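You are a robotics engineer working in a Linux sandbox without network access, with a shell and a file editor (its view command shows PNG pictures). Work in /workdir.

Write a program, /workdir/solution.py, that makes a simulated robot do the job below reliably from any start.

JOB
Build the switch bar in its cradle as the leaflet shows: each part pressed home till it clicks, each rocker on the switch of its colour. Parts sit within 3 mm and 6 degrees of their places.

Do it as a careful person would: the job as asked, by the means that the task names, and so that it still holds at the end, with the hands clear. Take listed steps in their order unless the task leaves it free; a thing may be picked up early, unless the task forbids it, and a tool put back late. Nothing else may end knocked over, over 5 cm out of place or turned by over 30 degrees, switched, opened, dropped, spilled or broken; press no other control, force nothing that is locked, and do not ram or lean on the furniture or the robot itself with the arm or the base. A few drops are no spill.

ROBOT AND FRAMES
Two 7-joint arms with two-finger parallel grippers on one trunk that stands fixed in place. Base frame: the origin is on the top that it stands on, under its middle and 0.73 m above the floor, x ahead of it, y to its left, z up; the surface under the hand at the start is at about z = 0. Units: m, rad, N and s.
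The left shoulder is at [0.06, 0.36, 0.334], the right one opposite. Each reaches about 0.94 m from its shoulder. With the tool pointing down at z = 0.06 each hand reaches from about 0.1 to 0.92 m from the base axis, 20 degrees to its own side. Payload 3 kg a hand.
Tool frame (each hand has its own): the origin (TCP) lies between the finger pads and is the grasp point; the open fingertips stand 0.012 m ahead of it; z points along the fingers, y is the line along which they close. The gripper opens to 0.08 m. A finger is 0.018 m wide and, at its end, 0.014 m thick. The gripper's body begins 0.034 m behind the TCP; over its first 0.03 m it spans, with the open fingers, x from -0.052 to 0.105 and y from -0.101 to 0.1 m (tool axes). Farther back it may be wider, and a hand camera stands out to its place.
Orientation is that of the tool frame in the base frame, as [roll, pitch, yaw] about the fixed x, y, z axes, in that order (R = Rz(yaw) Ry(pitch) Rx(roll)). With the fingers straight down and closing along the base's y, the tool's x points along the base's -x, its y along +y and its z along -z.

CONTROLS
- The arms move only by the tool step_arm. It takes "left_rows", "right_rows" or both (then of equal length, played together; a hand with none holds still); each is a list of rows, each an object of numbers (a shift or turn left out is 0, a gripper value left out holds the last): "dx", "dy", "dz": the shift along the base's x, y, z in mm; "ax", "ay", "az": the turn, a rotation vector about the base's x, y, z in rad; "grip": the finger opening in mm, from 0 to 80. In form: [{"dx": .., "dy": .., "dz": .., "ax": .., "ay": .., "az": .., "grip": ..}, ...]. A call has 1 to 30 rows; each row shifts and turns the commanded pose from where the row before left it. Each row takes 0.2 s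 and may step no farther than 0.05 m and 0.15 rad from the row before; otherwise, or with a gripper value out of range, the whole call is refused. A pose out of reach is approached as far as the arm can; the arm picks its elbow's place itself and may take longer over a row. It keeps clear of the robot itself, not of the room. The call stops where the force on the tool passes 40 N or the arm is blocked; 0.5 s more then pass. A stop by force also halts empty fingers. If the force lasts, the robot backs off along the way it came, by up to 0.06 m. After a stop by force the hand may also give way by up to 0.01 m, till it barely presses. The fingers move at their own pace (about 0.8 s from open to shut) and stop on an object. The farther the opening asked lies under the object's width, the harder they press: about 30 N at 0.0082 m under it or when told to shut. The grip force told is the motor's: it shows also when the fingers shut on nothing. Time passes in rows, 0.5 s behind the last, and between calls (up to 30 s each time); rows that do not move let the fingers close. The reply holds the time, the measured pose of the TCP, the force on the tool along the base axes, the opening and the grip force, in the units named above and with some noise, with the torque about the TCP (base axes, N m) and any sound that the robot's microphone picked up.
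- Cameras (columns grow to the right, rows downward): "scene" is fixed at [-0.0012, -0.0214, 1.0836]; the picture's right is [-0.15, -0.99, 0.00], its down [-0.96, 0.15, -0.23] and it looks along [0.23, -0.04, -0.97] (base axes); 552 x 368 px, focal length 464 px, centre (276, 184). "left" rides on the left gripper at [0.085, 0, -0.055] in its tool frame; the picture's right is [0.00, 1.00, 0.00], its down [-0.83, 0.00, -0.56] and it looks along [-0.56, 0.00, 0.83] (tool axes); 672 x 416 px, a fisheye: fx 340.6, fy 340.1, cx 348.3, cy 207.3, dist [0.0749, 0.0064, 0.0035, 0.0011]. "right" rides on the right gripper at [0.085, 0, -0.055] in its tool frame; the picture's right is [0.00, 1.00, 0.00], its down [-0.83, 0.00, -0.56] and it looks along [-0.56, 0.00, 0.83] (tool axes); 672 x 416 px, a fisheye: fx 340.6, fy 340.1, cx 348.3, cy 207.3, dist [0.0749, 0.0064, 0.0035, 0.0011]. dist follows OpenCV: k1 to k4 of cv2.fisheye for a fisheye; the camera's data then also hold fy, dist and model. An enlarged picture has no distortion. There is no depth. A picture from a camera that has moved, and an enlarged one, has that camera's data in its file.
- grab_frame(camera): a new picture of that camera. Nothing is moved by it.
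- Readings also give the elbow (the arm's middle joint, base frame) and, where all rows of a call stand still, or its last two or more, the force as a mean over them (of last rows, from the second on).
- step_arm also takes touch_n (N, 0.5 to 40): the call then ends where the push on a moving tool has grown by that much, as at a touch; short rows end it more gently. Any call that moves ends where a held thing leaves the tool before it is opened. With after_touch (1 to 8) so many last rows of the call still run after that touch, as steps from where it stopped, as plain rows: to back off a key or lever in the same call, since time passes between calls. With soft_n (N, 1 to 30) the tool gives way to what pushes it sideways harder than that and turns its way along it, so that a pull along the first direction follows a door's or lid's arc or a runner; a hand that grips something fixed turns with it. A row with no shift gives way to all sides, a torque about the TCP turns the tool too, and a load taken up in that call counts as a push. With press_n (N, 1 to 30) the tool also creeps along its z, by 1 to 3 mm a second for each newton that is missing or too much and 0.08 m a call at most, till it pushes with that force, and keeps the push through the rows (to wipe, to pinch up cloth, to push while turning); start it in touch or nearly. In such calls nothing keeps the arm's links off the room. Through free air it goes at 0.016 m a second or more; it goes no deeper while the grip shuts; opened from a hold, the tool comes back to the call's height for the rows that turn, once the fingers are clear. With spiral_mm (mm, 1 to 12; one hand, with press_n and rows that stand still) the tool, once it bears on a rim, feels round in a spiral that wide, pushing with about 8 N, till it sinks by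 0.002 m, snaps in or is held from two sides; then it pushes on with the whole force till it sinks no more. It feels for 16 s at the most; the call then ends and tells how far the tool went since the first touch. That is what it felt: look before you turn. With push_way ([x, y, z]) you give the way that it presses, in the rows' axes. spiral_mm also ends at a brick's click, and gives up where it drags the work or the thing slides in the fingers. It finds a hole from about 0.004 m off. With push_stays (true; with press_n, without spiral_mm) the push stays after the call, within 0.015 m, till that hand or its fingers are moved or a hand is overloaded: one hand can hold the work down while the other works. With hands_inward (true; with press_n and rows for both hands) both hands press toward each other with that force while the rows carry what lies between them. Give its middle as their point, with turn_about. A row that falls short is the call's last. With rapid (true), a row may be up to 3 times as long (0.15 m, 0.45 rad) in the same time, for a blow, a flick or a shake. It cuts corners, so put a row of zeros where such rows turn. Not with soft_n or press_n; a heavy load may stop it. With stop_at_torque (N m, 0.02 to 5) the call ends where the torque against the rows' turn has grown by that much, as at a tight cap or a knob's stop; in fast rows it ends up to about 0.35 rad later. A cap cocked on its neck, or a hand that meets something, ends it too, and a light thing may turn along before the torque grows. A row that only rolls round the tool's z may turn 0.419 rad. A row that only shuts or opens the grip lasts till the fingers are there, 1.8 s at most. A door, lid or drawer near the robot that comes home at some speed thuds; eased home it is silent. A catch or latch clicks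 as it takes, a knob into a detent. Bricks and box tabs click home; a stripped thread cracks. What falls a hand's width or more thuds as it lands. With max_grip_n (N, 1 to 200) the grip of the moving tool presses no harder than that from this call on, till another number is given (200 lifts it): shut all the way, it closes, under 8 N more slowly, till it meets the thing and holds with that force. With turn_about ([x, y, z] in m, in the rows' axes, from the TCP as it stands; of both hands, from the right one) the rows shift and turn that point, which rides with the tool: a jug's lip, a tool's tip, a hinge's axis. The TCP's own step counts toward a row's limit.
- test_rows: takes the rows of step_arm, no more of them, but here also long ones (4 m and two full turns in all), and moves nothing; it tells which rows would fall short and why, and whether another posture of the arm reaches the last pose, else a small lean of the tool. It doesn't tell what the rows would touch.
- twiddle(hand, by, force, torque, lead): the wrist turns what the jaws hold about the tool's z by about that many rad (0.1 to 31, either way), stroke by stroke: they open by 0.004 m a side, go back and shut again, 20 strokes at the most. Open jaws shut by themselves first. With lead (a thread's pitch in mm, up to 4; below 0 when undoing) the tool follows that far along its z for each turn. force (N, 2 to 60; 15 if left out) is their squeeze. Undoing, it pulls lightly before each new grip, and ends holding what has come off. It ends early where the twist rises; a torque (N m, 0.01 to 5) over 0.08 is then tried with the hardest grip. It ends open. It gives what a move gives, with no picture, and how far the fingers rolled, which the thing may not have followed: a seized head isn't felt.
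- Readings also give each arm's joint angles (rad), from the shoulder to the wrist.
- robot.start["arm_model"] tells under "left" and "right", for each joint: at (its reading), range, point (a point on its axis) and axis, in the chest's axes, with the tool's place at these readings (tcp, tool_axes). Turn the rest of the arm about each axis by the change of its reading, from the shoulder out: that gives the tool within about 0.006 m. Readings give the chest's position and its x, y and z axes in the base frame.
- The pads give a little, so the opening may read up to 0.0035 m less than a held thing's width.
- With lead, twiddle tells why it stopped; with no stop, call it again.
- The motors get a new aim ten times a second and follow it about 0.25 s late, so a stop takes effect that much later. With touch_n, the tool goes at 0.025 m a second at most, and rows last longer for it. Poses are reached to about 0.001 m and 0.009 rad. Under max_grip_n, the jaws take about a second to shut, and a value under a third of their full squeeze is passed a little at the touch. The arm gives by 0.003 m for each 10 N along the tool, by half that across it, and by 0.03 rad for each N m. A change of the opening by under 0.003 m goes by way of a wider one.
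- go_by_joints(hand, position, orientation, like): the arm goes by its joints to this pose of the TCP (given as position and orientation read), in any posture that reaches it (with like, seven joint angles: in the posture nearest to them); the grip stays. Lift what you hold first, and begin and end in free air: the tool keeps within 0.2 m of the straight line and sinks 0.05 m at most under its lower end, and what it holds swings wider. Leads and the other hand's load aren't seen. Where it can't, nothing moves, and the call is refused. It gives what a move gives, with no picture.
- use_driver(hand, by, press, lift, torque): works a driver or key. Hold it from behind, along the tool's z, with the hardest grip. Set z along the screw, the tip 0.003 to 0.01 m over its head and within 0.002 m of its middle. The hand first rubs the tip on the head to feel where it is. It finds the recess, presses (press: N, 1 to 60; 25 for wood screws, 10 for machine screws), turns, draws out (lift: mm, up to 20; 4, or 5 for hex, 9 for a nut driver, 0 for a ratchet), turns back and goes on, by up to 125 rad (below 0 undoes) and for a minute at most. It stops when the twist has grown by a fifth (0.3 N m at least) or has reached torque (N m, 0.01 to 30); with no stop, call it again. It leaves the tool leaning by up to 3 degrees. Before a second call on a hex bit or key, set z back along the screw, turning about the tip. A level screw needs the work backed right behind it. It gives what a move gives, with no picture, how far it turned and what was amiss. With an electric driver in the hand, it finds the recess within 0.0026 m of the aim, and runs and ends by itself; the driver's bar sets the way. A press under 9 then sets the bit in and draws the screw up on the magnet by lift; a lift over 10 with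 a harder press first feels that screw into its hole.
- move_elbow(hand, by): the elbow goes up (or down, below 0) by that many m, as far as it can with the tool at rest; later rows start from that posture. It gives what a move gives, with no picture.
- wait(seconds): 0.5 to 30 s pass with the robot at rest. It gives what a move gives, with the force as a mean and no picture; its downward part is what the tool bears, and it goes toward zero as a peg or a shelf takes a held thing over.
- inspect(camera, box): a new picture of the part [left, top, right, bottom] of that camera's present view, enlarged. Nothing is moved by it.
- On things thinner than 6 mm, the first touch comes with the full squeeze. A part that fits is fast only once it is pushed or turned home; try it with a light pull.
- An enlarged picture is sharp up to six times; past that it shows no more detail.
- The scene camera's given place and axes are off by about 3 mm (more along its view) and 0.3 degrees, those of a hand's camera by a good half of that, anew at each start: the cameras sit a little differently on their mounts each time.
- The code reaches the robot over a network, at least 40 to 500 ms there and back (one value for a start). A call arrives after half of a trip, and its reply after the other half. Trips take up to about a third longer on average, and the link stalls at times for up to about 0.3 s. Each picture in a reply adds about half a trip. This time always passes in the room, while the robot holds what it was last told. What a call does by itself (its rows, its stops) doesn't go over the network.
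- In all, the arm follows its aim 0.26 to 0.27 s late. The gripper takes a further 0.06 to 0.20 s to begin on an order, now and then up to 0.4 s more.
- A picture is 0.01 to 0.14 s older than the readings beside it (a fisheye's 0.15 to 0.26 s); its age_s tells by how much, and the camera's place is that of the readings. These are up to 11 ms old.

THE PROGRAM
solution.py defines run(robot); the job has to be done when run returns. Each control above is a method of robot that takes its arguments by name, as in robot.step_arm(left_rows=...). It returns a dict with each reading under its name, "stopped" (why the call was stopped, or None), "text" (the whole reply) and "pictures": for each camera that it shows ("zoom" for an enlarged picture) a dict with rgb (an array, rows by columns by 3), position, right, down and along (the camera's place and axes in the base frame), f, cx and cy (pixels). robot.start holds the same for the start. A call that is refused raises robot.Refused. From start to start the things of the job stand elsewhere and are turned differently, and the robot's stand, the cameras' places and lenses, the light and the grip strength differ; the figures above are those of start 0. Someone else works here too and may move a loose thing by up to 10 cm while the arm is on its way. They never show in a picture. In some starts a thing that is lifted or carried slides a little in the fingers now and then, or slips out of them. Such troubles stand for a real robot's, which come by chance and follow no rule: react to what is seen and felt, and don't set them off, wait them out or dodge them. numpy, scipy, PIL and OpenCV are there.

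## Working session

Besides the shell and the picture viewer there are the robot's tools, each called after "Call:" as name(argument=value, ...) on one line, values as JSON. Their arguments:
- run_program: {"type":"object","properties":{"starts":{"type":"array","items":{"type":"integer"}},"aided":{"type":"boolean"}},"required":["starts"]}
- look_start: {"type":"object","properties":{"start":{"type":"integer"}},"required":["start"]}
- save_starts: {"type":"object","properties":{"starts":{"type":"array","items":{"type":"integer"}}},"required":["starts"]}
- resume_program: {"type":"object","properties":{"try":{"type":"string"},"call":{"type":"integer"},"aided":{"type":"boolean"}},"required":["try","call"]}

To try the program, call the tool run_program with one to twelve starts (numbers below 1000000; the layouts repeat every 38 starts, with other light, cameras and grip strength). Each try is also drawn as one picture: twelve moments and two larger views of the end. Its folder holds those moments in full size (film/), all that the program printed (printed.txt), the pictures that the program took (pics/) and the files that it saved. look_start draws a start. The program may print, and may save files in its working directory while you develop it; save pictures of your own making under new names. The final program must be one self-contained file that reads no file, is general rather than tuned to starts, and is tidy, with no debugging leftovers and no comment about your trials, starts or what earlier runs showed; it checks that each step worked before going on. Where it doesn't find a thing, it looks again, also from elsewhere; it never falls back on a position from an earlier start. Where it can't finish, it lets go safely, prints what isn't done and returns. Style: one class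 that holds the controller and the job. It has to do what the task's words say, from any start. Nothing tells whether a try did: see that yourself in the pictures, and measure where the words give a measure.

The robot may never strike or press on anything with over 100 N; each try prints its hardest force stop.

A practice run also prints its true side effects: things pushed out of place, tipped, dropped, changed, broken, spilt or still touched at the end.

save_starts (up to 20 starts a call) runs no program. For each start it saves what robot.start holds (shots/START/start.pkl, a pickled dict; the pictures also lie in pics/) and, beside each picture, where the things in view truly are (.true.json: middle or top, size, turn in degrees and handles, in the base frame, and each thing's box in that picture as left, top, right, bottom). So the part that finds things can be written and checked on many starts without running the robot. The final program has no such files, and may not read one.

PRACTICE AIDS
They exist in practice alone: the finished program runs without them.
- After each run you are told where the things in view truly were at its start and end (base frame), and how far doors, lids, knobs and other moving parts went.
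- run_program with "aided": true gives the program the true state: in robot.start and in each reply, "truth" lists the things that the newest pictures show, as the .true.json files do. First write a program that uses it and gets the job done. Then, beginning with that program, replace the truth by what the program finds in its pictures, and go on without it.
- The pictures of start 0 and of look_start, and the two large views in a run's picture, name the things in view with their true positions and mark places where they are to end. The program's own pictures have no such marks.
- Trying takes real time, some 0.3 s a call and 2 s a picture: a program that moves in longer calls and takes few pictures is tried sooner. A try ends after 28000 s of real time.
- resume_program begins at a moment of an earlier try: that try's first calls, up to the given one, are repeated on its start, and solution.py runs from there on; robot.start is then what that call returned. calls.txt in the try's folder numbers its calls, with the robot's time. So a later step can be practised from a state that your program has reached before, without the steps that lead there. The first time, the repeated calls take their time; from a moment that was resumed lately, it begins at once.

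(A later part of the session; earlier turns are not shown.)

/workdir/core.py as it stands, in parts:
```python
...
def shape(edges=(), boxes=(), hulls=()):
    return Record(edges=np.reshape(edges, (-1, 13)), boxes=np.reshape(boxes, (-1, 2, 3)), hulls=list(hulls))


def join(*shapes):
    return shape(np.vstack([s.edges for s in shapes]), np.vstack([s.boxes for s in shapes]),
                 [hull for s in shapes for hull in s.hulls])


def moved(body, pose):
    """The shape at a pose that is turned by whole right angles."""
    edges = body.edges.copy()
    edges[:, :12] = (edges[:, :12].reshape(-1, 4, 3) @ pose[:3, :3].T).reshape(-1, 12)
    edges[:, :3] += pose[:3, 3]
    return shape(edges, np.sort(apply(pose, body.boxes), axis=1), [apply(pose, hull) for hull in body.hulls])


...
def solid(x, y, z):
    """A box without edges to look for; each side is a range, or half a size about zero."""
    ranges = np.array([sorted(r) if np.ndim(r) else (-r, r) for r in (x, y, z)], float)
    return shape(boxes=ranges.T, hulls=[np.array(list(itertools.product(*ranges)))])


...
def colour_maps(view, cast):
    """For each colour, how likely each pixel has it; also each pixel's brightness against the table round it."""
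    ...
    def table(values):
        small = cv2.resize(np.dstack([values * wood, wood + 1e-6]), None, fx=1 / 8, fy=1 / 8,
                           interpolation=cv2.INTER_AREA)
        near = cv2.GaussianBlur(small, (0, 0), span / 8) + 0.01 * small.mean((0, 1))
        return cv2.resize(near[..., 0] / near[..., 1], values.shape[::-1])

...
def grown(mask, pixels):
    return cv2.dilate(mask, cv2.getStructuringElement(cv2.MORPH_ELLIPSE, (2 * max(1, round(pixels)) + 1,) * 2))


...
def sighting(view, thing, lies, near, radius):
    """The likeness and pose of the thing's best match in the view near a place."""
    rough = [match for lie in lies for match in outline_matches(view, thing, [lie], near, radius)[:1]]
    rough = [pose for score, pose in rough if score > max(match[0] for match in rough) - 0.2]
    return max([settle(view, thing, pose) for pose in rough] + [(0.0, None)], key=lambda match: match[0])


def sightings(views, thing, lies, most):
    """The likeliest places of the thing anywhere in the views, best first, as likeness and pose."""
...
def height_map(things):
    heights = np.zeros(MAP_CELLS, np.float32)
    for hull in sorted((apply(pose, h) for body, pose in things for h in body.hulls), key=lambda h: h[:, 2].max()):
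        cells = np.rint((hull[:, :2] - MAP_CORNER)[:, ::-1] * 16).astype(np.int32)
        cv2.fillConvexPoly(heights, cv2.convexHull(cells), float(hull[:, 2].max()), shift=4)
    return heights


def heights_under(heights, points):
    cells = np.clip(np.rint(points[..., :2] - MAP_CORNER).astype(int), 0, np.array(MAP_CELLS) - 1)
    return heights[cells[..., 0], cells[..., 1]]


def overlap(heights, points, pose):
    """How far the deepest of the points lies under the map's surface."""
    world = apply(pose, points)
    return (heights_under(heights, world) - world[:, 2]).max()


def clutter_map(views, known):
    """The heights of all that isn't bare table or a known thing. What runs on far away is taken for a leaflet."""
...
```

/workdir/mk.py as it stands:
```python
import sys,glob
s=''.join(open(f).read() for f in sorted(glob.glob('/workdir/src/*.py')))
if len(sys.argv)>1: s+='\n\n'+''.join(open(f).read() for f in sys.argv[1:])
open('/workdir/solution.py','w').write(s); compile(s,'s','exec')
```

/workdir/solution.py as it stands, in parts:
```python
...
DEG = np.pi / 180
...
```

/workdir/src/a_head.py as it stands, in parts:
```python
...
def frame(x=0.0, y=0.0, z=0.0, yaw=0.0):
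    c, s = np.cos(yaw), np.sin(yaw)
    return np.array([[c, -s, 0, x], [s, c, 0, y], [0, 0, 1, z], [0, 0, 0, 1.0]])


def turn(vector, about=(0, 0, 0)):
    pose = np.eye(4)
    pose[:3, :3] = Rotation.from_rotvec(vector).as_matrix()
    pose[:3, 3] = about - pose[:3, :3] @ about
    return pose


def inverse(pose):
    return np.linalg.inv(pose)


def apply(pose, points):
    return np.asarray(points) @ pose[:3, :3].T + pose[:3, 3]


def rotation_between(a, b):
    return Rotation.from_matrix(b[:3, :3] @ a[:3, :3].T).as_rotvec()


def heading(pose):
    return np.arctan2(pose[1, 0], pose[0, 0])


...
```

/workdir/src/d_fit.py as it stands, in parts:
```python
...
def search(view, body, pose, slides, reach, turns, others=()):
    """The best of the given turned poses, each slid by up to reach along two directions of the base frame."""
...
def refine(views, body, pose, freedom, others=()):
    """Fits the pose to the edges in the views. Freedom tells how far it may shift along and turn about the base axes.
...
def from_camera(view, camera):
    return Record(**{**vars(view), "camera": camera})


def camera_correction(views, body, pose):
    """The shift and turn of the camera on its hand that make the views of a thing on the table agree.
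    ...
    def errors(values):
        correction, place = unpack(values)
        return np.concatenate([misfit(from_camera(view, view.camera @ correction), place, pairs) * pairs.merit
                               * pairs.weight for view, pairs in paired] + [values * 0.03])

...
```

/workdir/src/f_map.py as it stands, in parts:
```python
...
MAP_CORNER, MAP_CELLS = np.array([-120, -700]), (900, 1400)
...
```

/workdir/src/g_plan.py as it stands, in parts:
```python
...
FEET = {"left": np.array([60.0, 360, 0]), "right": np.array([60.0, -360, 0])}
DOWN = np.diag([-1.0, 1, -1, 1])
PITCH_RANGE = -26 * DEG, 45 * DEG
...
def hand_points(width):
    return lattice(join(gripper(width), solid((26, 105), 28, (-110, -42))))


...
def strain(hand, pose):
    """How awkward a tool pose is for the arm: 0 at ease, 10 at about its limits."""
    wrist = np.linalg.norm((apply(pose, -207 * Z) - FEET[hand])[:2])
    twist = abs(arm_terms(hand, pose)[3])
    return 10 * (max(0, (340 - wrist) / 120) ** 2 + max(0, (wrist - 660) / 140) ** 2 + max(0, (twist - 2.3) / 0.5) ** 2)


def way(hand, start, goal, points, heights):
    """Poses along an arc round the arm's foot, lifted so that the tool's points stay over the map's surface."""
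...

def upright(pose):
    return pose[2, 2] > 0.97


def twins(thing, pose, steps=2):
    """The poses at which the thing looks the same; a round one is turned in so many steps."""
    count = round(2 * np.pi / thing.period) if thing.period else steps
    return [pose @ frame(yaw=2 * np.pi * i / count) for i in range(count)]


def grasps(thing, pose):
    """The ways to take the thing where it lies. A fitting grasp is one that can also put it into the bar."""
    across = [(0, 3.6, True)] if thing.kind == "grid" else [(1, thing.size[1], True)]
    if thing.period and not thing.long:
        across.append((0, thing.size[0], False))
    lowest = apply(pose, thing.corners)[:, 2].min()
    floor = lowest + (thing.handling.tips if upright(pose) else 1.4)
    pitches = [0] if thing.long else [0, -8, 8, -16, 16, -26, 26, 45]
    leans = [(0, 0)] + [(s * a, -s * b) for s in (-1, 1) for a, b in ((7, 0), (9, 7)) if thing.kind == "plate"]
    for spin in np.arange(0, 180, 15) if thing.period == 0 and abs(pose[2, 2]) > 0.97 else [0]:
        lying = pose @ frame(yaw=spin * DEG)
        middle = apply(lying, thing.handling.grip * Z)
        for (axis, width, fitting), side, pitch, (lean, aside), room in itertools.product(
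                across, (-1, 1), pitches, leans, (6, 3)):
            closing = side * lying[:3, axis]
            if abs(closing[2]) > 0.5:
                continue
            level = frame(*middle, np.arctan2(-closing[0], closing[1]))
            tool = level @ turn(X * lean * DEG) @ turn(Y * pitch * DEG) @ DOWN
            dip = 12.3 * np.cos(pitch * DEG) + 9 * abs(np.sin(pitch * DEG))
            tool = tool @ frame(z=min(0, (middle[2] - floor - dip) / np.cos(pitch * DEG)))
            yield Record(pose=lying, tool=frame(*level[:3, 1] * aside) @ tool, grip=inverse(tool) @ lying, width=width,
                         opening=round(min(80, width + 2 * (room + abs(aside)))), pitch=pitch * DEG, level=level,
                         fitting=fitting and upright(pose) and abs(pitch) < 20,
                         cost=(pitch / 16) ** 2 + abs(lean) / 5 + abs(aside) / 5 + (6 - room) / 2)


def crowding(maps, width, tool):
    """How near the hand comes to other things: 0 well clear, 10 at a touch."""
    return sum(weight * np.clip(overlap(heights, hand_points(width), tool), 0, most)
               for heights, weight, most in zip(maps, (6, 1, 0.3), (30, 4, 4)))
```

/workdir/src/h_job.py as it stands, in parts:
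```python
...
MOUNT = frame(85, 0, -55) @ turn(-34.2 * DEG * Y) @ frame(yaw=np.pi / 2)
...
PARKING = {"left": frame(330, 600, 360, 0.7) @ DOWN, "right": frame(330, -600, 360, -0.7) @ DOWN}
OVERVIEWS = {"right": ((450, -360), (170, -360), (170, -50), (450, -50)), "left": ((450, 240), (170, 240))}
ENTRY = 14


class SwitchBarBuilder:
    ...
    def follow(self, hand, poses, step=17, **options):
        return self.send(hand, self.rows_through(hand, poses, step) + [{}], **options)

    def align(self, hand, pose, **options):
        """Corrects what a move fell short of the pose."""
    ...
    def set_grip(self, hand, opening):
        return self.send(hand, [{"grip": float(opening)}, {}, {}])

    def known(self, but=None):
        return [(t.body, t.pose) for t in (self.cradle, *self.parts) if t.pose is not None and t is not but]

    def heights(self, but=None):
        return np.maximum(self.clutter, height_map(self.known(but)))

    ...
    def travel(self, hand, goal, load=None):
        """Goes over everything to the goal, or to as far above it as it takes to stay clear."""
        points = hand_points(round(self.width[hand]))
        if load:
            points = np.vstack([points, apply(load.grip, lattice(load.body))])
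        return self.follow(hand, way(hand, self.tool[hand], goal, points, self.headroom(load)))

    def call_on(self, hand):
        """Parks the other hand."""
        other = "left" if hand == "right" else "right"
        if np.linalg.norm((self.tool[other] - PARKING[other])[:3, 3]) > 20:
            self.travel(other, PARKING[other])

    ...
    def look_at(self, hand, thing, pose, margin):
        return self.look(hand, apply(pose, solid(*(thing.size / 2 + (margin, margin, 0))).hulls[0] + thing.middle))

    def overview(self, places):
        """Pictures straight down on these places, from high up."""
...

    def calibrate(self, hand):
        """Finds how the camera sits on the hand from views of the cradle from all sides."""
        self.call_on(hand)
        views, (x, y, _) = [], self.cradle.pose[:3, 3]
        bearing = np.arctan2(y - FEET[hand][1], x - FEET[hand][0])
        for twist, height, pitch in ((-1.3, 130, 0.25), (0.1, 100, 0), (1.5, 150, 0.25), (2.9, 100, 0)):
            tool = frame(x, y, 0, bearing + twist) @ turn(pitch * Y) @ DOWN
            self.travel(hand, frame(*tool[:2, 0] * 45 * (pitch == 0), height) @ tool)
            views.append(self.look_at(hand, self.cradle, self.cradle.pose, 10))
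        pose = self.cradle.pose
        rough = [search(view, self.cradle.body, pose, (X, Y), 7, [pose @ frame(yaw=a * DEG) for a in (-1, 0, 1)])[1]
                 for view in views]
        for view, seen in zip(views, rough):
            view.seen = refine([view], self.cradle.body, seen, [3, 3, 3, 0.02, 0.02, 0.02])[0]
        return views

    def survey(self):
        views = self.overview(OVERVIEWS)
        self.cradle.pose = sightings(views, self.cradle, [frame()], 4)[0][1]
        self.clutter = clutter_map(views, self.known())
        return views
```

```bash
cd /workdir; python - <<'E'
s=open('src/h_job.py').read()
a=s.index('    def calibrate(')
s=s[:a]+'''    def calibrate(self, hand):
        """Finds how the camera sits on the hand, and just where the cradle is, from views from all sides."""
        self.call_on(hand)
        views, (x, y, _) = [], self.cradle.pose[:3, 3]
        bearing = np.arctan2(y - FEET[hand][1], x - FEET[hand][0])
        for twist, pitch, place in ((-1.2, 0.25, (15, 55, 140)), (0.1, 0, (45, -45, 100)), (1.3, 0.25, (15, -55, 150)),
                                    (2.5, 0, (45, 45, 100))):
            self.travel(hand, frame(x, y, 0, bearing + twist) @ frame(*place) @ turn(pitch * Y) @ DOWN)
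            views.append(self.look_at(hand, self.cradle, self.cradle.pose, 10))
        correction, pose, left = camera_correction(views, self.cradle.body, self.cradle.pose)
        if left < 0.25:
            self.mount[hand], self.cradle.pose = self.mount[hand] @ correction, pose
        return left < 0.25

    def identify(self, views, things, lies):
        """Gives each thing the likeliest place in the views that nothing else has."""
        matches = [(*match, thing) for thing in things for match in sightings(views, thing, lies(thing), 14)]
        for score, pose, thing in sorted(matches, key=lambda match: -match[0]):
            middle = apply(pose, thing.middle)
            taken = any(np.linalg.norm(apply(other.pose, other.middle) - middle) < 12 for other in self.parts
                        if other.pose is not None)
            if thing.pose is None and score > 0.35 and not taken and heights_under(self.clutter, middle) < 5:
                thing.pose = pose

    def survey(self):
        views = self.overview(OVERVIEWS)
        found = sightings(views, self.cradle, [frame()], 4)
        if not found or found[0][0] < 0.4:
            return False
        self.cradle.pose = min(twins(self.cradle, found[0][1]), key=lambda pose: pose[1, 0])
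        self.clutter = clutter_map(views, self.known())
        if not all(self.calibrate(hand) or self.calibrate(hand) for hand in ("left", "right")):
            return False
        self.bar, self.clutter = self.cradle.pose, np.zeros(MAP_CELLS, np.float32)
        views = [from_camera(view, view.tool @ self.mount[view.hand]) for view in views]
        self.identify(views, self.parts, lambda thing: [frame(z=REST_HEIGHT if thing.kind in ("grid", "plate") else 0)])
        rested = [np.vstack([apply(t.pose, solid(89, 33, (0, 1)).hulls[0]) for t in self.parts
                             if t.kind in ("grid", "plate") and t.pose is not None] or np.zeros((1, 3)))]
        self.rest = height_map([(shape(hulls=rested), frame())])
        self.clutter = clutter_map(views, self.known())
        return True

    def find(self, thing, near):
        """Looks for the thing near a place, then all over the table."""
        thing.pose = None
        hand = "left" if near[1] > 80 else "right"
        spot = np.clip(near[:2], (200, -450), (450, 300))
        for places in ({hand: [spot]}, OVERVIEWS, OTHER_OVERVIEWS):
            self.identify(self.overview(places), [thing], resting_lies)
            if thing.pose is not None:
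                return True
        return False

    def neighbours(self, thing):
        return [(body, pose) for body, pose in self.known(thing) if body is not self.cradle.body
                and np.linalg.norm((pose - thing.pose)[:3, 3]) < 150]

    def look_closely(self, hand, thing):
        """Corrects the thing's pose from the hand above it; tells whether it is there."""
        view, before = self.look_at(hand, thing, thing.pose, 14), thing.pose
        view.maps = colour_maps(view, self.cast[hand])
        score, pose = sighting(view, thing, [before], apply(before, thing.middle), 12)
        if score < 0.3:
            return False
        if thing.period == 0 and abs(pose[2, 2]) > 0.99:
            pose = frame(*(pose - before)[:3, 3]) @ before
        thing.pose = min(twins(thing, pose), key=lambda twin: np.linalg.norm(rotation_between(before, twin)))
        return True

    def look_in_hand(self, hand, thing):
        points = apply(thing.grip, solid(*(thing.size / 2 + 5)).hulls[0] + thing.middle).clip(-60, 85)
        return self.look(hand, apply(self.tool[hand], points))

    def built(self):
        return join(*[moved(thing.body, thing.seat) for thing in self.parts if thing.home])

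    def look_at_bar(self, hand):
        """Finds where the bar lies within the cradle's play."""
        view = self.look_at(hand, self.parts[0], self.bar @ frame(z=25), 5)
        pose, agreement = refine([view], self.built(), self.bar, [0.6, 0.6, 0, 0, 0, 0.006],
                                 [(self.cradle.body, self.cradle.pose)])
        self.bar = pose
        for thing in self.parts:
            if thing.home:
                thing.pose = self.bar @ thing.seat
        return view, agreement

    # ------------------------------------------------------------ planning

    def clearing(self, thing, grasp, hand, maps):
        """A pose on open table to set the thing down at, rolled toward upright as far as the hand can lean."""
        held = turn(Y * grasp.roll) @ inverse(grasp.level) @ grasp.pose
        fingers = apply(held @ inverse(grasp.grip), hand_points(grasp.opening))
        held = frame(z=max(-apply(held, thing.corners)[:, 2].min(), 1.2 - fingers[:, 2].min())) @ held
        room, options = ndimage.distance_transform_edt(maps[0] == 0), []
        wanted = np.linalg.norm(thing.size) / 2 + (35 if upright(held) else 90)
        for x, y in itertools.product(range(180, 461, 20), range(-340, 301, 20)):
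            cost = max(0, wanted - heights_under(room, np.array([x, y]))) / 3
            options.append((cost + np.hypot(x - grasp.pose[0, 3], y - grasp.pose[1, 3]) / 60, x, y))
        goals = [(cost, frame(x, y, 0, yaw) @ held) for cost, x, y in sorted(options)[:30]
                 for yaw in np.arange(12) * np.pi / 6]
        return min(goals, key=lambda goal: goal[0] + strain(hand, goal[1] @ inverse(grasp.grip))
                   + crowding(maps, grasp.opening, goal[1] @ inverse(grasp.grip)))[1]

    def plan(self, thing, failures):
        """The best way in reach to bring the thing into its seat, or else to a clearing to take it anew from there."""
        heights, options = self.heights(thing), []
        maps = [grown(heights, margin) for margin in (1, 3, 8)]
        upper_hand = hand_points(10)[hand_points(10)[:, 2] < -33]
        for grasp in grasps(thing, thing.pose):
            cost = grasp.cost + crowding(maps, grasp.opening, grasp.tool)
            cost += 12 * sum(np.linalg.norm((grasp.tool - tool)[:2, 3]) < 15 and abs(grasp.tool[:3, 1] @ tool[:3, 1]) > 0.95
                             for tool in failures)
            for hand in FEET:
                taking = cost + strain(hand, grasp.tool)
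                options.append((taking + (15 if grasp.rights else 40), hand, grasp, None))
                for goal in twins(thing, self.bar @ thing.seat) if grasp.fitting else []:
                    tool = goal @ inverse(grasp.grip)
                    options.append((taking + strain(hand, tool) + 6 * max(0, overlap(maps[1], upper_hand, tool)),
                                    hand, grasp, goal))
        options.sort(key=lambda option: option[0])
        headroom, refused = self.headroom(thing), set()
        for cost, hand, grasp, goal in options:
            key = hand, grasp.tool[:3, :3].round(2).tobytes()
            if cost > 120 or len(refused) > 40:
                break
            if key in refused:
                continue
            self.call_on(hand)
            points, hover = hand_points(grasp.opening), frame(z=HOVER[thing.long]) @ grasp.tool
            there = thinned(way(hand, self.tool[hand], hover, points, headroom)) + [grasp.tool]
            if not self.in_reach(hand, there):
                refused.add(key)
                continue
            place = self.clearing(thing, grasp, hand, maps) if goal is None else goal
            tool = place @ inverse(grasp.grip)
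            if self.in_reach(hand, there + thinned(way(hand, grasp.tool, tool, points, headroom)) + [tool]):
                return Record(**vars(grasp), hand=hand, goal=place, seats=goal is not None, total=cost)
        return None

    # ------------------------------------------------------------ handling

    def holds(self, plan):
        return abs(self.width[plan.hand] + 0.7 - plan.width) < 2.2

    def rise(self, hand, height):
        tool = self.tool[hand]
        return self.follow(hand, [frame(z=12) @ tool], 4) and self.follow(hand, [frame(z=height) @ tool], 12)

    def take(self, thing, plan, shift):
        """Goes down round the thing and grips it; tells whether it has it."""
        hand, tool = plan.hand, shift @ plan.tool
        above = frame(z=28) @ tool
        reached = (self.follow(hand, [above], 5, touch_n=5) and self.align(hand, above, touch_n=5)
                   and self.follow(hand, [tool], 3, touch_n=4) and self.align(hand, tool, touch_n=4))
        if reached:
            self.set_grip(hand, 0)
            if self.holds(plan):
                return True
            self.set_grip(hand, plan.opening)
        self.rise(hand, 45)
        return False

    def learn_grip(self, thing, plan):
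        """Measures how the thing sits in the fingers while it still lies where it was taken."""
        tool, middle = self.tool[plan.hand], apply(thing.pose, thing.middle)
        squeezed = tool @ plan.grip
        shift = plan.level[:3, 1] * (plan.level[:3, 1] @ (apply(squeezed, thing.middle) - middle))
        pose = frame(*shift) @ turn(Z * rotation_between(thing.pose, squeezed)[2], middle) @ thing.pose
        thing.grip = inverse(tool) @ pose
        view = self.look_in_hand(plan.hand, thing)
        pose, _ = refine([view], thing.body, pose, [0.7, 0.7, 0, 0, 0, 0.006 if thing.period else 0])
        thing.grip = inverse(tool) @ pose
        thing.look = refine([in_hand(view)], thing.body, thing.grip, HELD)[0]

    def check_grip(self, hand, thing):
        """Follows what the thing has slid in the fingers."""
        look = held_pose(self.look_in_hand(hand, thing), thing.body, thing.look)
        thing.grip, thing.look = look @ inverse(thing.look) @ thing.grip, look

    def press_home(self, thing, plan):
        """Lowers the thing into its seat till it clicks; tells whether it is home."""
        hand = plan.hand
        for attempt in range(3):
            self.check_grip(hand, thing)
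            target = plan.goal @ inverse(thing.grip)
            above = frame(z=ENTRY) @ target
            self.clicked = False
            if self.follow(hand, [above], 5, touch_n=5) and self.align(hand, above, touch_n=5):
                self.follow(hand, [frame(z=-7) @ target], 1, touch_n=thing.handling.force)
                if attempt and not self.clicked and not self.is_down(thing, plan):
                    self.send(hand, [{}] * 3, press_n=thing.handling.force, spiral_mm=3, push_way=[0, 0, -1])
                if self.clicked or self.is_down(thing, plan):
                    self.send(hand, [{}] * 4, press_n=FIRM_PRESS, push_way=[0, 0, -1])
                    if self.clicked or thing.kind == "box":
                        return True
            self.follow(hand, [frame(z=ENTRY + 12) @ target], 4)
            if not self.holds(plan):
                break
        return False

    def is_down(self, thing, plan):
        return apply(self.tool[plan.hand] @ thing.grip, thing.middle)[2] - apply(plan.goal, thing.middle)[2] < 1.5

    def set_down(self, thing, plan):
        tool = plan.goal @ inverse(thing.grip)
        self.follow(plan.hand, [frame(z=15) @ tool], 5, touch_n=4)
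        self.follow(plan.hand, [frame(z=-3) @ tool], 2, touch_n=3)
        self.set_grip(plan.hand, min(80, plan.width + 16))
        self.rise(plan.hand, 50)

    def fit(self, thing):
        """Brings one part home, wherever it gets to on the way; tells whether it did."""
        failures, last_seen = [], self.bar[:3, 3]
        for _ in range(14):
            if thing.pose is None and not self.find(thing, last_seen):
                return False
            last_seen, plan = thing.pose[:3, 3], self.plan(thing, failures)
            if plan is None:
                return False
            hand, thing.pose = plan.hand, plan.pose
            self.set_grip(hand, plan.opening)
            if not self.travel(hand, frame(z=HOVER[thing.long]) @ plan.tool):
                failures.append(plan.tool)
                continue
            if not self.look_closely(hand, thing):
                thing.pose = None
                continue
            shift = thing.pose @ inverse(plan.pose)
            if np.abs(apply(thing.pose, thing.corners) - apply(plan.pose, thing.corners)).max() > 4:
                continue
            if not self.take(thing, plan, shift):
                failures.append(plan.tool)
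                continue
            self.learn_grip(thing, plan)
            goal = frame(z=ENTRY + 12) @ plan.goal @ inverse(thing.grip)
            carried = self.rise(hand, 24) and self.holds(plan) and self.travel(hand, goal, thing) and self.holds(plan)
            if carried and plan.seats and self.press_home(thing, plan):
                thing.home, thing.pose = True, plan.goal
                self.set_grip(hand, plan.width + thing.handling.play)
                self.rise(hand, 70)
                self.set_grip(hand, 80)
                self.look_at_bar(hand)
                return True
            if self.holds(plan):
                if plan.seats or not carried:
                    heights = self.heights(thing)
                    plan.goal = self.clearing(thing, plan, hand, [grown(heights, margin) for margin in (1, 3, 8)])
                    self.travel(hand, frame(z=25) @ plan.goal @ inverse(thing.grip), thing)
                self.set_down(thing, plan)
            last_seen, thing.pose = self.tool[hand][:3, 3], None
        return False

    def build(self):
        if self.survey():
            for thing in self.parts:
                if not self.fit(thing):
                    break
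        for hand in FEET:
            self.travel(hand, PARKING[hand])
        missing = [thing.name for thing in self.parts if not thing.home]
        print("Not fitted: " + ", ".join(missing) if missing else "The switch bar is built.")
'''
s=s.replace("ENTRY = 14\n",'''OTHER_OVERVIEWS = {"right": ((320, -480), (310, -200)), "left": ((310, 100), (350, 400))}
HOVER = {False: 45, True: 80}
ENTRY, FIRM_PRESS, REST_HEIGHT = 14, 13, 10
''')
s=s.replace("np.maximum(self.clutter, height_map(self.known(but)))","np.maximum(self.clutter, height_map(self.known(but)))")
open('src/h_job.py','w').write(s)

s=open('src/g_plan.py').read()
s=s.replace('''def upright(pose):''','''def thinned(poses):
    return [poses[round(i)] for i in np.linspace(0, len(poses) - 1, min(len(poses), 13))]


def upright(pose):''')
s=s.replace('''            yield Record(pose=lying,''','''            tipped = -np.arctan2(lying[:3, 2] @ level[:3, 0], lying[2, 2])
            wanted = tipped if abs(tipped) < 2.1 else -np.sign(pitch or 1) * np.pi / 2
            roll = np.clip(pitch * DEG + wanted, *PITCH_RANGE) - pitch * DEG
            rights = abs(wanted - roll) < 0.38 and abs(lying[:3, 2] @ level[:3, 1]) < 0.5
            yield Record(roll=roll if rights else 0.0, rights=rights, pose=lying,''')
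s=s.replace('''def grasps(''','''def resting_lies(thing):
    """The ways that the thing can lie on the table."""
    turns = [0 * X] if thing.long else [0 * X, X * np.pi / 2, Y * np.pi / 2, X * np.pi]
    return [frame(z=-apply(turn(t), thing.corners)[:, 2].min()) @ turn(t) for t in turns[:1]]


def grasps(''')
open('src/g_plan.py','w').write(s)

s=open('src/d_fit.py').read()
s+='''

HELD = [2, 0.3, 2, 0.02, 0.1, 0.01]


def in_hand(view):
    """The view in the tool's frame."""
    return Record(**{**vars(view), "camera": inverse(view.tool) @ view.camera, "tool": np.eye(4)})


def held_pose(view, body, grip):
    """A held thing's pose in the tool's frame: near the known one, unless the picture clearly shows another."""
    view = in_hand(view)
    near, kept = refine([view], body, grip, HELD)
    _, slid = search(view, body, grip, (X, Z), 7, [turn(Y * a * DEG) @ grip for a in range(-12, 13, 3)])
    slid, agreement = refine([view], body, slid, HELD)
    return slid if agreement > kept + 0.08 else near
'''
s=s.replace("[values * 0.03]","[values * np.repeat([0.1, 0.5, 0], 3)]")
open('src/d_fit.py','w').write(s)
E
cat > dbg.py <<'E'
import pickle,time
np.set_printoptions(suppress=True,precision=1,linewidth=200)
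LOG=open('log.txt','w')
def log(*a): print(*a,file=LOG,flush=True)
def six(T): return np.r_[T[:3,3],Rotation.from_matrix(T[:3,:3]).as_rotvec()/DEG]
class Dev(SwitchBarBuilder):
    n=0; t=0; now=''; events=[]
    def event(self,s): self.events.append(f'{self.now}:{s}'); log('  ## EVENT',s)
    def note(self,reply):
        r=super().note(reply); self.reply=r; self.t=r['time_s']; known=('left_','right_','chest','time_s','left joints','right joints')
        extra=[l[:220] for l in r['text'].split('\n') if not l.startswith(known) and 'as was asked' not in l]
        if extra: log('   !',r['time_s'],extra)
        if 'left the tool' in r['text']: self.event('DROP')
        if 'out of reach' in r['text']: self.event('reach')
        return r
    def look(self,hand,*a,**k):
        v=super().look(hand,*a,**k); Dev.n+=1; v.n=Dev.n
        pickle.dump(dict(jpg=cv2.imencode('.jpg',v.rgb,[cv2.IMWRITE_JPEG_QUALITY,97,cv2.IMWRITE_JPEG_SAMPLING_FACTOR,cv2.IMWRITE_JPEG_SAMPLING_FACTOR_444])[1],**{k:getattr(v,k) for k in('hand','tool','camera','focal','centre','width')},cast=self.cast.get(hand),parts=[(t.name,t.pose,getattr(t,'grip',None),t.home,getattr(t,'look',None)) for t in self.parts],bar=self.bar,cradle=self.cradle.pose,now=self.now,by=sys._getframe(2).f_code.co_name),open(f'v{Dev.n:03d}.pkl','wb'))
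        return v
    def state(self): pickle.dump({k:getattr(self,k) for k in('cast','mount','cradle','parts','bar')}|{'clutter':self.clutter.astype(np.float16)},open(f'state_{self.now.replace(" ","_")}.pkl','wb'))
    def calibrate(self,hand):
        r=super().calibrate(hand); T=self.mount[hand]@inverse(MOUNT); log('cal',hand,r,six(T),'cradle',self.cradle.pose[:2,3],round(heading(self.cradle.pose)/DEG,2)); return r
    def in_reach(self,hand,poses):
        r=super().in_reach(hand,poses); self.tests+=1; return r
    def plan(self,thing,failures):
        self.tests=0; t0=time.process_time(); p=super().plan(thing,failures)
        if p is None: self.event('noplan'); return p
        log(f' plan t={self.t} {p.hand} seats={p.seats} cost {p.total:.0f} pitch {p.pitch/DEG:.0f} roll {p.roll/DEG:.0f} w{p.width:.0f} open {p.opening} at',thing.pose[:3,3],'tests',self.tests,'cpu %.0f'%(time.process_time()-t0))
        if not p.seats: self.event('roll' if abs(p.roll)>.5 else 'reloc')
        return p
    def look_closely(self,hand,thing):
        b=thing.pose; r=super().look_closely(hand,thing); log(f' hover v{Dev.n}',r,six(inverse(b)@thing.pose))
        if not r: self.event('gone')
        return r
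    def find(self,thing,near):
        r=super().find(thing,near); log(f' find v{Dev.n}',r,near,six(thing.pose) if r else '')
        if not r: self.event('lost')
        return r
    def take(self,thing,plan,shift):
        r=super().take(thing,plan,shift); log(' take',r,'w %.1f'%self.width[plan.hand],six(inverse(shift@plan.tool)@self.tool[plan.hand]))
        if not r: self.event('miss')
        return r
    def learn_grip(self,thing,plan):
        super().learn_grip(thing,plan); log(f' grip v{Dev.n}',six(thing.grip@inverse(plan.grip)),'bias',six(thing.look@inverse(thing.grip)))
    def check_grip(self,hand,thing):
        g=thing.grip; super().check_grip(hand,thing); d=six(thing.grip@inverse(g)); log(f' slid v{Dev.n}',d,'w %.1f'%self.width[hand])
        if np.abs(d[:3]).max()>1.2 or np.abs(d[3:]).max()>3: self.event('slid')
    def send(self,hand,rows,**o):
        r=super().send(hand,rows,**o)
        if self.pressing and o:
            th,pl=self.pressing; log('   ',{k:v for k,v in o.items() if k!='push_way'},len(rows),r,six(inverse(pl.goal)@self.tool[hand]@th.grip),'F',self.reply[hand+'_wrist_force'],'click' if self.clicked else '')
        if 'spiral_mm' in o: self.event('spiral')
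        return r
    pressing=None
    def press_home(self,thing,plan):
        self.pressing=thing,plan; r=super().press_home(thing,plan); self.pressing=None; log(' home',r)
        if not r: self.event('nothome')
        return r
    def look_at_bar(self,hand):
        r=super().look_at_bar(hand); log(f' bar v{Dev.n}',six(inverse(self.cradle.pose)@self.bar)[[0,1,5]].round(2).tolist(),'%.2f'%r[1]); return r
    def fit(self,thing):
        self.now=thing.name; log('==',thing.name,'t',self.t); self.state(); return super().fit(thing)
import sys
E
cat > e0.py <<'E'
def run(robot):
    j=Dev(robot)
    try: j.build()
    finally: print(' '.join(j.events)[:600])
E
python mk.py dbg.py e0.py
```

```text
(no output)
```

Call:
run_program(starts=[0], aided=true)

```text
start 0: the program ran to its end; ended at 532 s after 208 calls; force stops 0; side effects: sb grid is still touched; picture: runs/021_start0/film.png
truly, at the start (base frame, m): grey back box middle [0.393, 0.032, 0.013], turned -80.0 degrees; red terminal strip middle [0.37, -0.211, 0.008], turned -70.0 degrees; blue terminal strip middle [0.191, -0.174, 0.008], turned 65.0 degrees; black grid middle [0.487, 0.084, 0.015], turned -90.0 degrees; black pilot module middle [0.224, -0.02, 0.014], turned 85.0 degrees; red switch module middle [0.254, 0.177, 0.013], turned 136.0 degrees; blue switch module middle [0.182, -0.078, 0.013], turned 119.0 degrees; grey dimmer module middle [0.214, 0.031, 0.014], turned 85.0 degrees; white outlet module middle [0.282, 0.128, 0.011], turned -100.0 degrees; white outlet module middle [0.369, 0.183, 0.011], turned -178.0 degrees; white face plate middle [0.488, -0.136, 0.015], turned -90.0 degrees; orange lens middle [0.438, -0.274, 0.007], turned 105.0 degrees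; red rocker middle [0.189, -0.254, 0.006], turned 51.0 degrees; blue rocker middle [0.4, -0.293, 0.006], turned 4.0 degrees; cream dimmer knob middle [0.246, -0.413, 0.008], turned 60.0 degrees; switch bar leaflet middle [0.636, -0.06, 0.133], turned -90.0 degrees
truly, at the end (base frame, m): grey back box middle [0.295, -0.061, 0.021], turned -90.0 degrees; red terminal strip middle [0.296, -0.021, 0.019], turned 90.0 degrees; blue terminal strip middle [0.295, -0.101, 0.019], turned -90.0 degrees; black grid middle [0.329, 0.601, 0.346], turned -50.0 degrees; black pilot module middle [0.224, -0.02, 0.014], turned 85.0 degrees; red switch module middle [0.254, 0.177, 0.013], turned 136.0 degrees; blue switch module middle [0.182, -0.078, 0.013], turned 119.0 degrees; grey dimmer module middle [0.214, 0.031, 0.014], turned 85.0 degrees; white outlet module middle [0.282, 0.128, 0.011], turned -100.0 degrees; white outlet module middle [0.369, 0.183, 0.011], turned -178.0 degrees; white face plate middle [0.488, -0.136, 0.015], turned -90.0 degrees; orange lens middle [0.438, -0.274, 0.007], turned 105.0 degrees; red rocker middle [0.189, -0.254, 0.006], turned 51.0 degrees; blue rocker middle [0.4, -0.293, 0.006], turned 4.0 degrees; cream dimmer knob middle [0.246, -0.413, 0.008], turned 60.0 degrees; yellow bulb middle [0.435, 0.56, 0.041], turned -90.0 degrees
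Not fitted: grid, pilot, red switch, blue switch, dimmer, first outlet, second outlet, face plate, lens, red rocker, blue rocker, knob
grid:miss grid:gone grid:lost
```

```bash
cd /workdir; cat runs/021_start0/log.txt | cut -c1-220
```

```text
cal left True [ 0.2  0.6  0.3  0.1 -0.1 -0.1] cradle [294.9 -60. ] -89.92
cal right True [-1.6 -0.4  2.3  0.2 -0.2 -0.1] cradle [295.  -59.9] -89.95
== back box t 123.8
 plan t=164.5 left seats=True cost 0 pitch 0 roll 0 w56 open 68 at [393.9  31.7   0. ] tests 2 cpu 0
 hover v15 True [-0.4 -1.5  0.   0.   0.   0. ]
 take True w 55.6 [-1.3 -0.2 -0.1  0.1 -0.4 -0.2]
 grip v16 [ 0.8  0.1  0.1 -0.1  0.4  0.3] bias [-0.5 -0.   0.1  0.1  0.2  0. ]
 slid v17 [-0.   0.   0.  -0.1 -0.  -0. ] w 55.6
    {'touch_n': 5} 5 True [-0.6 -0.5 14.5 -0.4  0.   0.2] F [0.2, 0.2, -1.3] 
    {'touch_n': 5} 2 True [ 0.5  0.3 14.5  0.2 -0.1  0.2] F [1.0, -0.7, -1.3] 
    {'touch_n': 5} 2 True [-0.6  0.4 14.  -0.1 -0.1 -0. ] F [-0.8, 0.3, -1.7] 
    {'touch_n': 5} 2 True [ 0.2  0.3 13.6 -0.1 -0.1 -0.1] F [0.0, -0.2, -1.3] 
    {'touch_n': 5} 2 True [ 0.1 -0.5 14.2  0.   0.4 -0.1] F [0.4, 0.5, -0.4] 
    {'touch_n': 5} 23 False [-0.2 -0.1  6.7 -0.1  0.5 -0. ] F [0.1, -1.3, 0.3] 
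 slid v18 [-0.  -0.  -0.  -0.1 -0.1 -0. ] w 55.6
    {'touch_n': 5} 4 True [ 0.2  0.2 14.4 -0.1  0.1 -0. ] F [-0.1, 0.4, -1.3] 
    {'touch_n': 5} 2 True [ 0.2 -0.  14.2 -0.1  0.1 -0. ] F [-0.5, -0.5, -0.6] 
    {'touch_n': 5} 2 True [ 0.1  0.1 14.1 -0.1  0.1 -0. ] F [-0.3, 0.7, -1.0] 
    {'touch_n': 5} 23 False [ 0.3  0.4  0.4  0.3 -0.  -0. ] F [-0.1, 0.1, 0.1] 
    {'press_n': 13} 4 True [ 0.4  0.5  0.1 -0.  -0.1  0. ] F [-2.6, 3.5, 14.1] 
 home True
 bar v19 [-0.16, 0.61, -0.08] 0.72
== red strip t 231.1
 plan t=231.1 left seats=True cost 0 pitch 0 roll 0 w9 open 21 at [ 371.2 -211.5    0. ] tests 2 cpu 0
 hover v20 True [0.2 0.7 0.  0.  0.  0.2]
 take True w 8.0 [-0.1 -0.4 -0.3 -0.2 -0.   0.1]
 grip v21 [-0.4  0.   0.3  0.2  0.  -0.1] bias [ 1.2  0.  -0.9 -0.   0.6 -0. ]
 slid v22 [-0.4  0.   0.2 -0.1 -0.2  0. ] w 8.0
    {'touch_n': 5} 5 True [ 0.5 -1.1 15.3  0.1 -0.2  0.4] F [0.0, 0.0, -0.5] 
    {'touch_n': 5} 2 True [ 0.3  0.3 14.   0.2  0.3 -0.1] F [0.3, 0.2, -0.7] 
    {'touch_n': 5} 2 True [-1.3  0.6 13.7 -0.5 -0.1 -0.1] F [-0.2, -0.7, -0.5] 
    {'touch_n': 5} 2 True [ 0.6 -0.5 14.5  0.1 -0.2 -0.1] F [-0.7, 0.0, 0.2] 
    {'touch_n': 5} 2 True [-0.1  0.7 14.6  0.1  0.3 -0.1] F [0.3, -0.2, -0.8] 
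   ! 278.3 ['heard: snap']
    {'touch_n': 10} 23 False [-0.1 -0.3 -0.4  0.1  0.3 -0.1] F [-0.6, 0.1, 1.6] click
    {'press_n': 13} 4 True [-0.1 -0.1 -0.4  0.1  0.2 -0.1] F [-3.0, 1.8, 11.8] click
 home True
 bar v23 [0.66, 0.41, -0.01] 0.77
== blue strip t 287.7
 plan t=287.7 left seats=True cost 0 pitch 0 roll 0 w9 open 21 at [ 191.2 -174.5    0. ] tests 2 cpu 0
 hover v24 True [0.  0.7 0.  0.  0.  0.1]
 take True w 8.3 [ 0.4  0.3 -0.8 -0.  -0.   0.3]
 grip v25 [-0.8 -0.   0.8  0.  -0.   0.1] bias [ 0.9 -0.  -0.7 -0.   0.3  0.1]
 slid v26 [-0.4  0.   0.3  0.1 -0.2 -0.2] w 8.3
    {'touch_n': 5} 4 True [-0.8  0.8 15.2 -0.  -0.1  0.3] F [0.4, -0.3, -0.5] 
    {'touch_n': 5} 2 True [-0.2 -0.3 13.8 -0.  -0.1 -0.3] F [-0.6, 0.2, -1.4] 
    {'touch_n': 5} 2 True [-0.   0.7 14.7 -0.  -0.1 -0.3] F [0.5, 0.1, -0.1] 
    {'touch_n': 5} 2 True [-0.2 -0.8 13.6  0.   0.4  0.3] F [0.3, -0.6, 0.4] 
    {'touch_n': 5} 2 True [ 0.2  0.5 13.5 -0.  -0.1  0.2] F [-1.2, 0.0, 0.2] 
   ! 338.4 ['heard: snap']
    {'touch_n': 10} 22 False [-0.5 -0.1  0.2  0.   0.1 -0.1] F [-0.1, 4.2, -0.6] click
    {'press_n': 13} 4 True [-0.5  0.  -0.3  0.   0.2 -0.1] F [-2.8, 6.1, 13.4] click
 home True
 bar v27 [0.84, 0.38, 0.03] 0.82
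== grid t 348.5
 plan t=348.5 left seats=True cost 0 pitch 0 roll 0 w4 open 16 at [487.1  84.6  10. ] tests 2 cpu 0
 hover v28 True [ 0.9 -0.   0.   0.   0.   0.2]
 take False w 15.8 [ -0.8   0.2 -50.6   0.2  -0.2   0. ]
  ## EVENT miss
 plan t=370.6 left seats=True cost 12 pitch 0 roll 0 w4 open 16 at [487.1  83.8  10. ] tests 2 cpu 0
 hover v29 False [ 0.  0.  0.  0.  0. -0.]
  ## EVENT gone
 find v40 False [487.1  83.8  10. ] 
  ## EVENT lost
```

```bash
cd /workdir; cat > e1.py <<'E'
def run(robot):
    j=Dev(robot); j.clutter*=0; h='left'; j.call_on(h); P=frame(295,-60,80,-np.pi/2)@DOWN
    j.travel(h,frame(z=40)@P)
    def e(): return np.r_[(j.tool[h]-P)[:3,3],rotation_between(P,j.tool[h])*1000]
    def fmt(): v=e(); return '%5.1f %5.1f %5.1f |%3.0f%3.0f%3.0f'%tuple(v)
    j.follow(h,[P],5); log('arrive',fmt())
    for i in range(4): j.send(h,[{}]); log(' zero',fmt())
    for i in range(2): j.note(robot.wait(seconds=2)); log(' wait',fmt())
    for d in (.3,.3,.3,.3,-.3,-.3,-.3,-.3): j.send(h,[{'dx':d},{}]); log(' dx',d,fmt())
    for d in (.3,.3,.3,-.3,-.3,-.3): j.send(h,[{'dy':d},{}]); log(' dy',d,fmt())
    for k in range(2):
        j.send(h,[{'dz':5}]*2+[{}]); j.send(h,[{'dz':-1}]*10+[{}]); log(' updown',fmt())
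    for i in range(8): j.send(h,[{'dz':-1}]*2+[{}]); log(' down2',fmt())
    j.send(h,[{'dz':4}]*4+[{}]*5); log(' up',fmt())
    for k in range(3):
        j.send(h,[{'dz':a,'dx':a*.7,'dy':a*.5} for a in (2,-3.5,2.6,-1.9,1.3,-.8,.3)]+[{}]*2); log(' dither',fmt())
    for k in range(2): j.send(h,[{'dz':-.2}]*3+[{}],touch_n=5); log(' touchmode',fmt())
    j.send(h,[{'dz':-1}]*10+[{}],touch_n=5); log(' touchmode down10',fmt())
    j.send(h,[{'dz':5}]*2+[{}],touch_n=5); log(' touchmode up10',fmt())
E
python mk.py dbg.py e1.py
```

```text
(no output)
```

Call:
run_program(starts=[0], aided=true)

```text
start 0: the program ran to its end; ended at 82 s after 46 calls; force stops 0; side effects: none; picture: runs/022_start0/film.png
truly, at the start (base frame, m): grey back box middle [0.393, 0.032, 0.013], turned -80.0 degrees; red terminal strip middle [0.37, -0.211, 0.008], turned -70.0 degrees; blue terminal strip middle [0.191, -0.174, 0.008], turned 65.0 degrees; black grid middle [0.487, 0.084, 0.015], turned -90.0 degrees; black pilot module middle [0.224, -0.02, 0.014], turned 85.0 degrees; red switch module middle [0.254, 0.177, 0.013], turned 136.0 degrees; blue switch module middle [0.182, -0.078, 0.013], turned 119.0 degrees; grey dimmer module middle [0.214, 0.031, 0.014], turned 85.0 degrees; white outlet module middle [0.282, 0.128, 0.011], turned -100.0 degrees; white outlet module middle [0.369, 0.183, 0.011], turned -178.0 degrees; white face plate middle [0.488, -0.136, 0.015], turned -90.0 degrees; orange lens middle [0.438, -0.274, 0.007], turned 105.0 degrees; red rocker middle [0.189, -0.254, 0.006], turned 51.0 degrees; blue rocker middle [0.4, -0.293, 0.006], turned 4.0 degrees; cream dimmer knob middle [0.246, -0.413, 0.008], turned 60.0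 degrees; switch bar leaflet middle [0.636, -0.06, 0.133], turned -90.0 degrees
truly, at the end (base frame, m): grey back box middle [0.393, 0.032, 0.013], turned -80.0 degrees; red terminal strip middle [0.37, -0.211, 0.008], turned -70.0 degrees; blue terminal strip middle [0.191, -0.174, 0.008], turned 65.0 degrees; black grid middle [0.487, 0.084, 0.015], turned -90.0 degrees; red switch module middle [0.254, 0.177, 0.013], turned 136.0 degrees; blue switch module middle [0.182, -0.078, 0.013], turned 119.0 degrees; white outlet module middle [0.282, 0.128, 0.011], turned -100.0 degrees; white outlet module middle [0.369, 0.183, 0.011], turned -178.0 degrees; white face plate middle [0.488, -0.136, 0.015], turned -90.0 degrees; orange lens middle [0.438, -0.274, 0.007], turned 105.0 degrees; red rocker middle [0.189, -0.254, 0.006], turned 51.0 degrees; blue rocker middle [0.4, -0.293, 0.006], turned 4.0 degrees; cream dimmer knob middle [0.246, -0.413, 0.008], turned 60.0 degrees; frame rest middle [0.488, -0.026, 0.005], turned -90.0 degrees; brass lamp shell middle [0.33, 0.245, 0.013], turned -90.0 degrees; brass lamp shell middle [0.255, 0.245, 0.013], turned -90.0 degrees
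```

```bash
cd /workdir; cat runs/022_start0/log.txt | cut -c1-220
```

```text
arrive   1.0  -0.2   0.8 | -4  4  5
 zero   1.0  -0.2   0.9 | -4  4  5
 zero   1.0  -0.2   0.9 | -4  4  5
 zero   1.0  -0.2   0.9 | -4  4  5
 zero   0.9  -0.2   0.9 | -4  4  5
 wait   0.9  -0.2   0.9 | -4  4  5
 wait   1.0  -0.2   0.9 | -4  4  5
 dx 0.3   0.9  -0.4   0.1 | -4  4  5
 dx 0.3   0.9  -0.4   0.2 | -4  4  5
 dx 0.3   0.6  -1.3   0.9 | -4  4  5
 dx 0.3   0.6  -1.2   0.9 | -4  4  5
 dx -0.3   0.6  -1.3   0.9 | -4  4  5
 dx -0.3   0.6  -1.2   0.9 | -4  4  5
 dx -0.3   0.6  -1.2   0.9 | -4  4  5
 dx -0.3  -0.3  -1.2   0.6 | -4  4  5
 dy 0.3  -0.2  -1.2   0.6 | -4  4  5
 dy 0.3  -0.2  -1.2   0.6 | -4  4  5
 dy 0.3  -0.1  -0.1   0.8 | -4  4  5
 dy -0.3  -0.2  -0.1   0.7 | -4  4  5
 dy -0.3  -0.3  -1.1   0.7 | -4  4  5
 dy -0.3  -0.3  -1.1   0.7 | -4  4  5
 updown  -0.5  -0.8   0.1 | -4  4  5
 updown  -0.2  -0.3   1.5 | -4  4  5
 down2  -0.2  -0.3  -1.3 | -4  4  5
 down2  -0.2  -0.3  -3.4 | -4  4  5
 down2  -0.1  -0.3  -5.7 | -4  4  5
 down2  -0.4  -1.1  -8.1 | -4  4  3
 down2  -1.2  -0.7  -9.4 | -4  4  3
 down2   0.0  -1.1 -11.5 | -4  4  5
 down2   0.0  -0.9 -13.8 | -4  4  5
 down2  -0.1  -0.8 -16.4 | -4  4  5
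 up  -0.5  -0.7   1.0 | -4  4  5
 dither  -0.3  -0.6   0.9 | -4  4  5
 dither  -0.7  -0.9   0.7 | -4  4  5
 dither  -0.2  -1.4   0.5 | -4  4  5
 touchmode  -0.3  -0.6  -0.3 | -4  4  5
 touchmode  -0.3  -0.6  -0.3 | -4  4  5
 touchmode down10  -0.4  -0.8 -10.1 | -4  4  5
 touchmode up10  -0.6  -1.4  -0.8 | -4  4  5
```

```bash
cd /workdir; cat > e1.py <<'E'
def run(robot):
    j=Dev(robot); j.clutter*=0; h='left'; P=frame(295,-60,80,-np.pi/2)@DOWN; j.call_on(h)
    j.travel(h,frame(z=40)@P); j.follow(h,[P],5)
    q0=np.array(j.reply[h+'_joint angles'])
    def e(): return np.r_[(j.tool[h]-P)[:3,3],rotation_between(P,j.tool[h])*1000]
    def fmt(): v=e(); return '%5.1f %5.1f %5.1f |%5.1f%5.1f%5.1f'%tuple(v)+' q '+str(((np.array(j.reply[h+'_joint angles'])-q0)*1000).round().astype(int))
    log('arrive',fmt(),j.reply['text'][:300])
    for d in (.4,)*8+(-.4,)*4: j.send(h,[{'dx':d},{}]); log(' dx',d,fmt())
    for d in (.002,)*6+(-.002,)*3: j.send(h,[{'az':d},{}]); log(' az',d,fmt())
    for d in (.002,)*5: j.send(h,[{'ax':d},{}]); log(' ax',d,fmt())
    for k in range(5):
        j.send(h,[{'dz':10},{},{'dz':-10},{},{}]); log(' hop',fmt())
    for k in range(3):
        j.send(h,[{'dz':10,'dx':.3},{},{'dz':-10},{},{}]); log(' hop+.3',fmt())
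    for k in range(3):
        j.send(h,[{'dz':3,'dx':-.3},{},{'dz':-3},{},{}]); log(' smallhop-.3',fmt())
E
python mk.py dbg.py e1.py
```

```text
(no output)
```

Call:
run_program(starts=[0], aided=true)

```text
start 0: the program ran to its end; ended at 69 s after 43 calls; force stops 0; side effects: none; picture: runs/023_start0/film.png
truly, at the start (base frame, m): grey back box middle [0.393, 0.032, 0.013], turned -80.0 degrees; red terminal strip middle [0.37, -0.211, 0.008], turned -70.0 degrees; blue terminal strip middle [0.191, -0.174, 0.008], turned 65.0 degrees; black grid middle [0.487, 0.084, 0.015], turned -90.0 degrees; black pilot module middle [0.224, -0.02, 0.014], turned 85.0 degrees; red switch module middle [0.254, 0.177, 0.013], turned 136.0 degrees; blue switch module middle [0.182, -0.078, 0.013], turned 119.0 degrees; grey dimmer module middle [0.214, 0.031, 0.014], turned 85.0 degrees; white outlet module middle [0.282, 0.128, 0.011], turned -100.0 degrees; white outlet module middle [0.369, 0.183, 0.011], turned -178.0 degrees; white face plate middle [0.488, -0.136, 0.015], turned -90.0 degrees; orange lens middle [0.438, -0.274, 0.007], turned 105.0 degrees; red rocker middle [0.189, -0.254, 0.006], turned 51.0 degrees; blue rocker middle [0.4, -0.293, 0.006], turned 4.0 degrees; cream dimmer knob middle [0.246, -0.413, 0.008], turned 60.0 degrees; switch bar leaflet middle [0.636, -0.06, 0.133], turned -90.0 degrees
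truly, at the end (base frame, m): grey back box middle [0.393, 0.032, 0.013], turned -80.0 degrees; red terminal strip middle [0.37, -0.211, 0.008], turned -70.0 degrees; blue terminal strip middle [0.191, -0.174, 0.008], turned 65.0 degrees; black grid middle [0.487, 0.084, 0.015], turned -90.0 degrees; red switch module middle [0.254, 0.177, 0.013], turned 136.0 degrees; blue switch module middle [0.182, -0.078, 0.013], turned 119.0 degrees; white outlet module middle [0.282, 0.128, 0.011], turned -100.0 degrees; white outlet module middle [0.369, 0.183, 0.011], turned -178.0 degrees; white face plate middle [0.488, -0.136, 0.015], turned -90.0 degrees; orange lens middle [0.438, -0.274, 0.007], turned 105.0 degrees; red rocker middle [0.189, -0.254, 0.006], turned 51.0 degrees; blue rocker middle [0.4, -0.293, 0.006], turned 4.0 degrees; cream dimmer knob middle [0.246, -0.413, 0.008], turned 60.0 degrees; frame rest middle [0.488, -0.026, 0.005], turned -90.0 degrees; brass lamp shell middle [0.33, 0.245, 0.013], turned -90.0 degrees; brass lamp shell middle [0.255, 0.245, 0.013], turned -90.0 degrees
```

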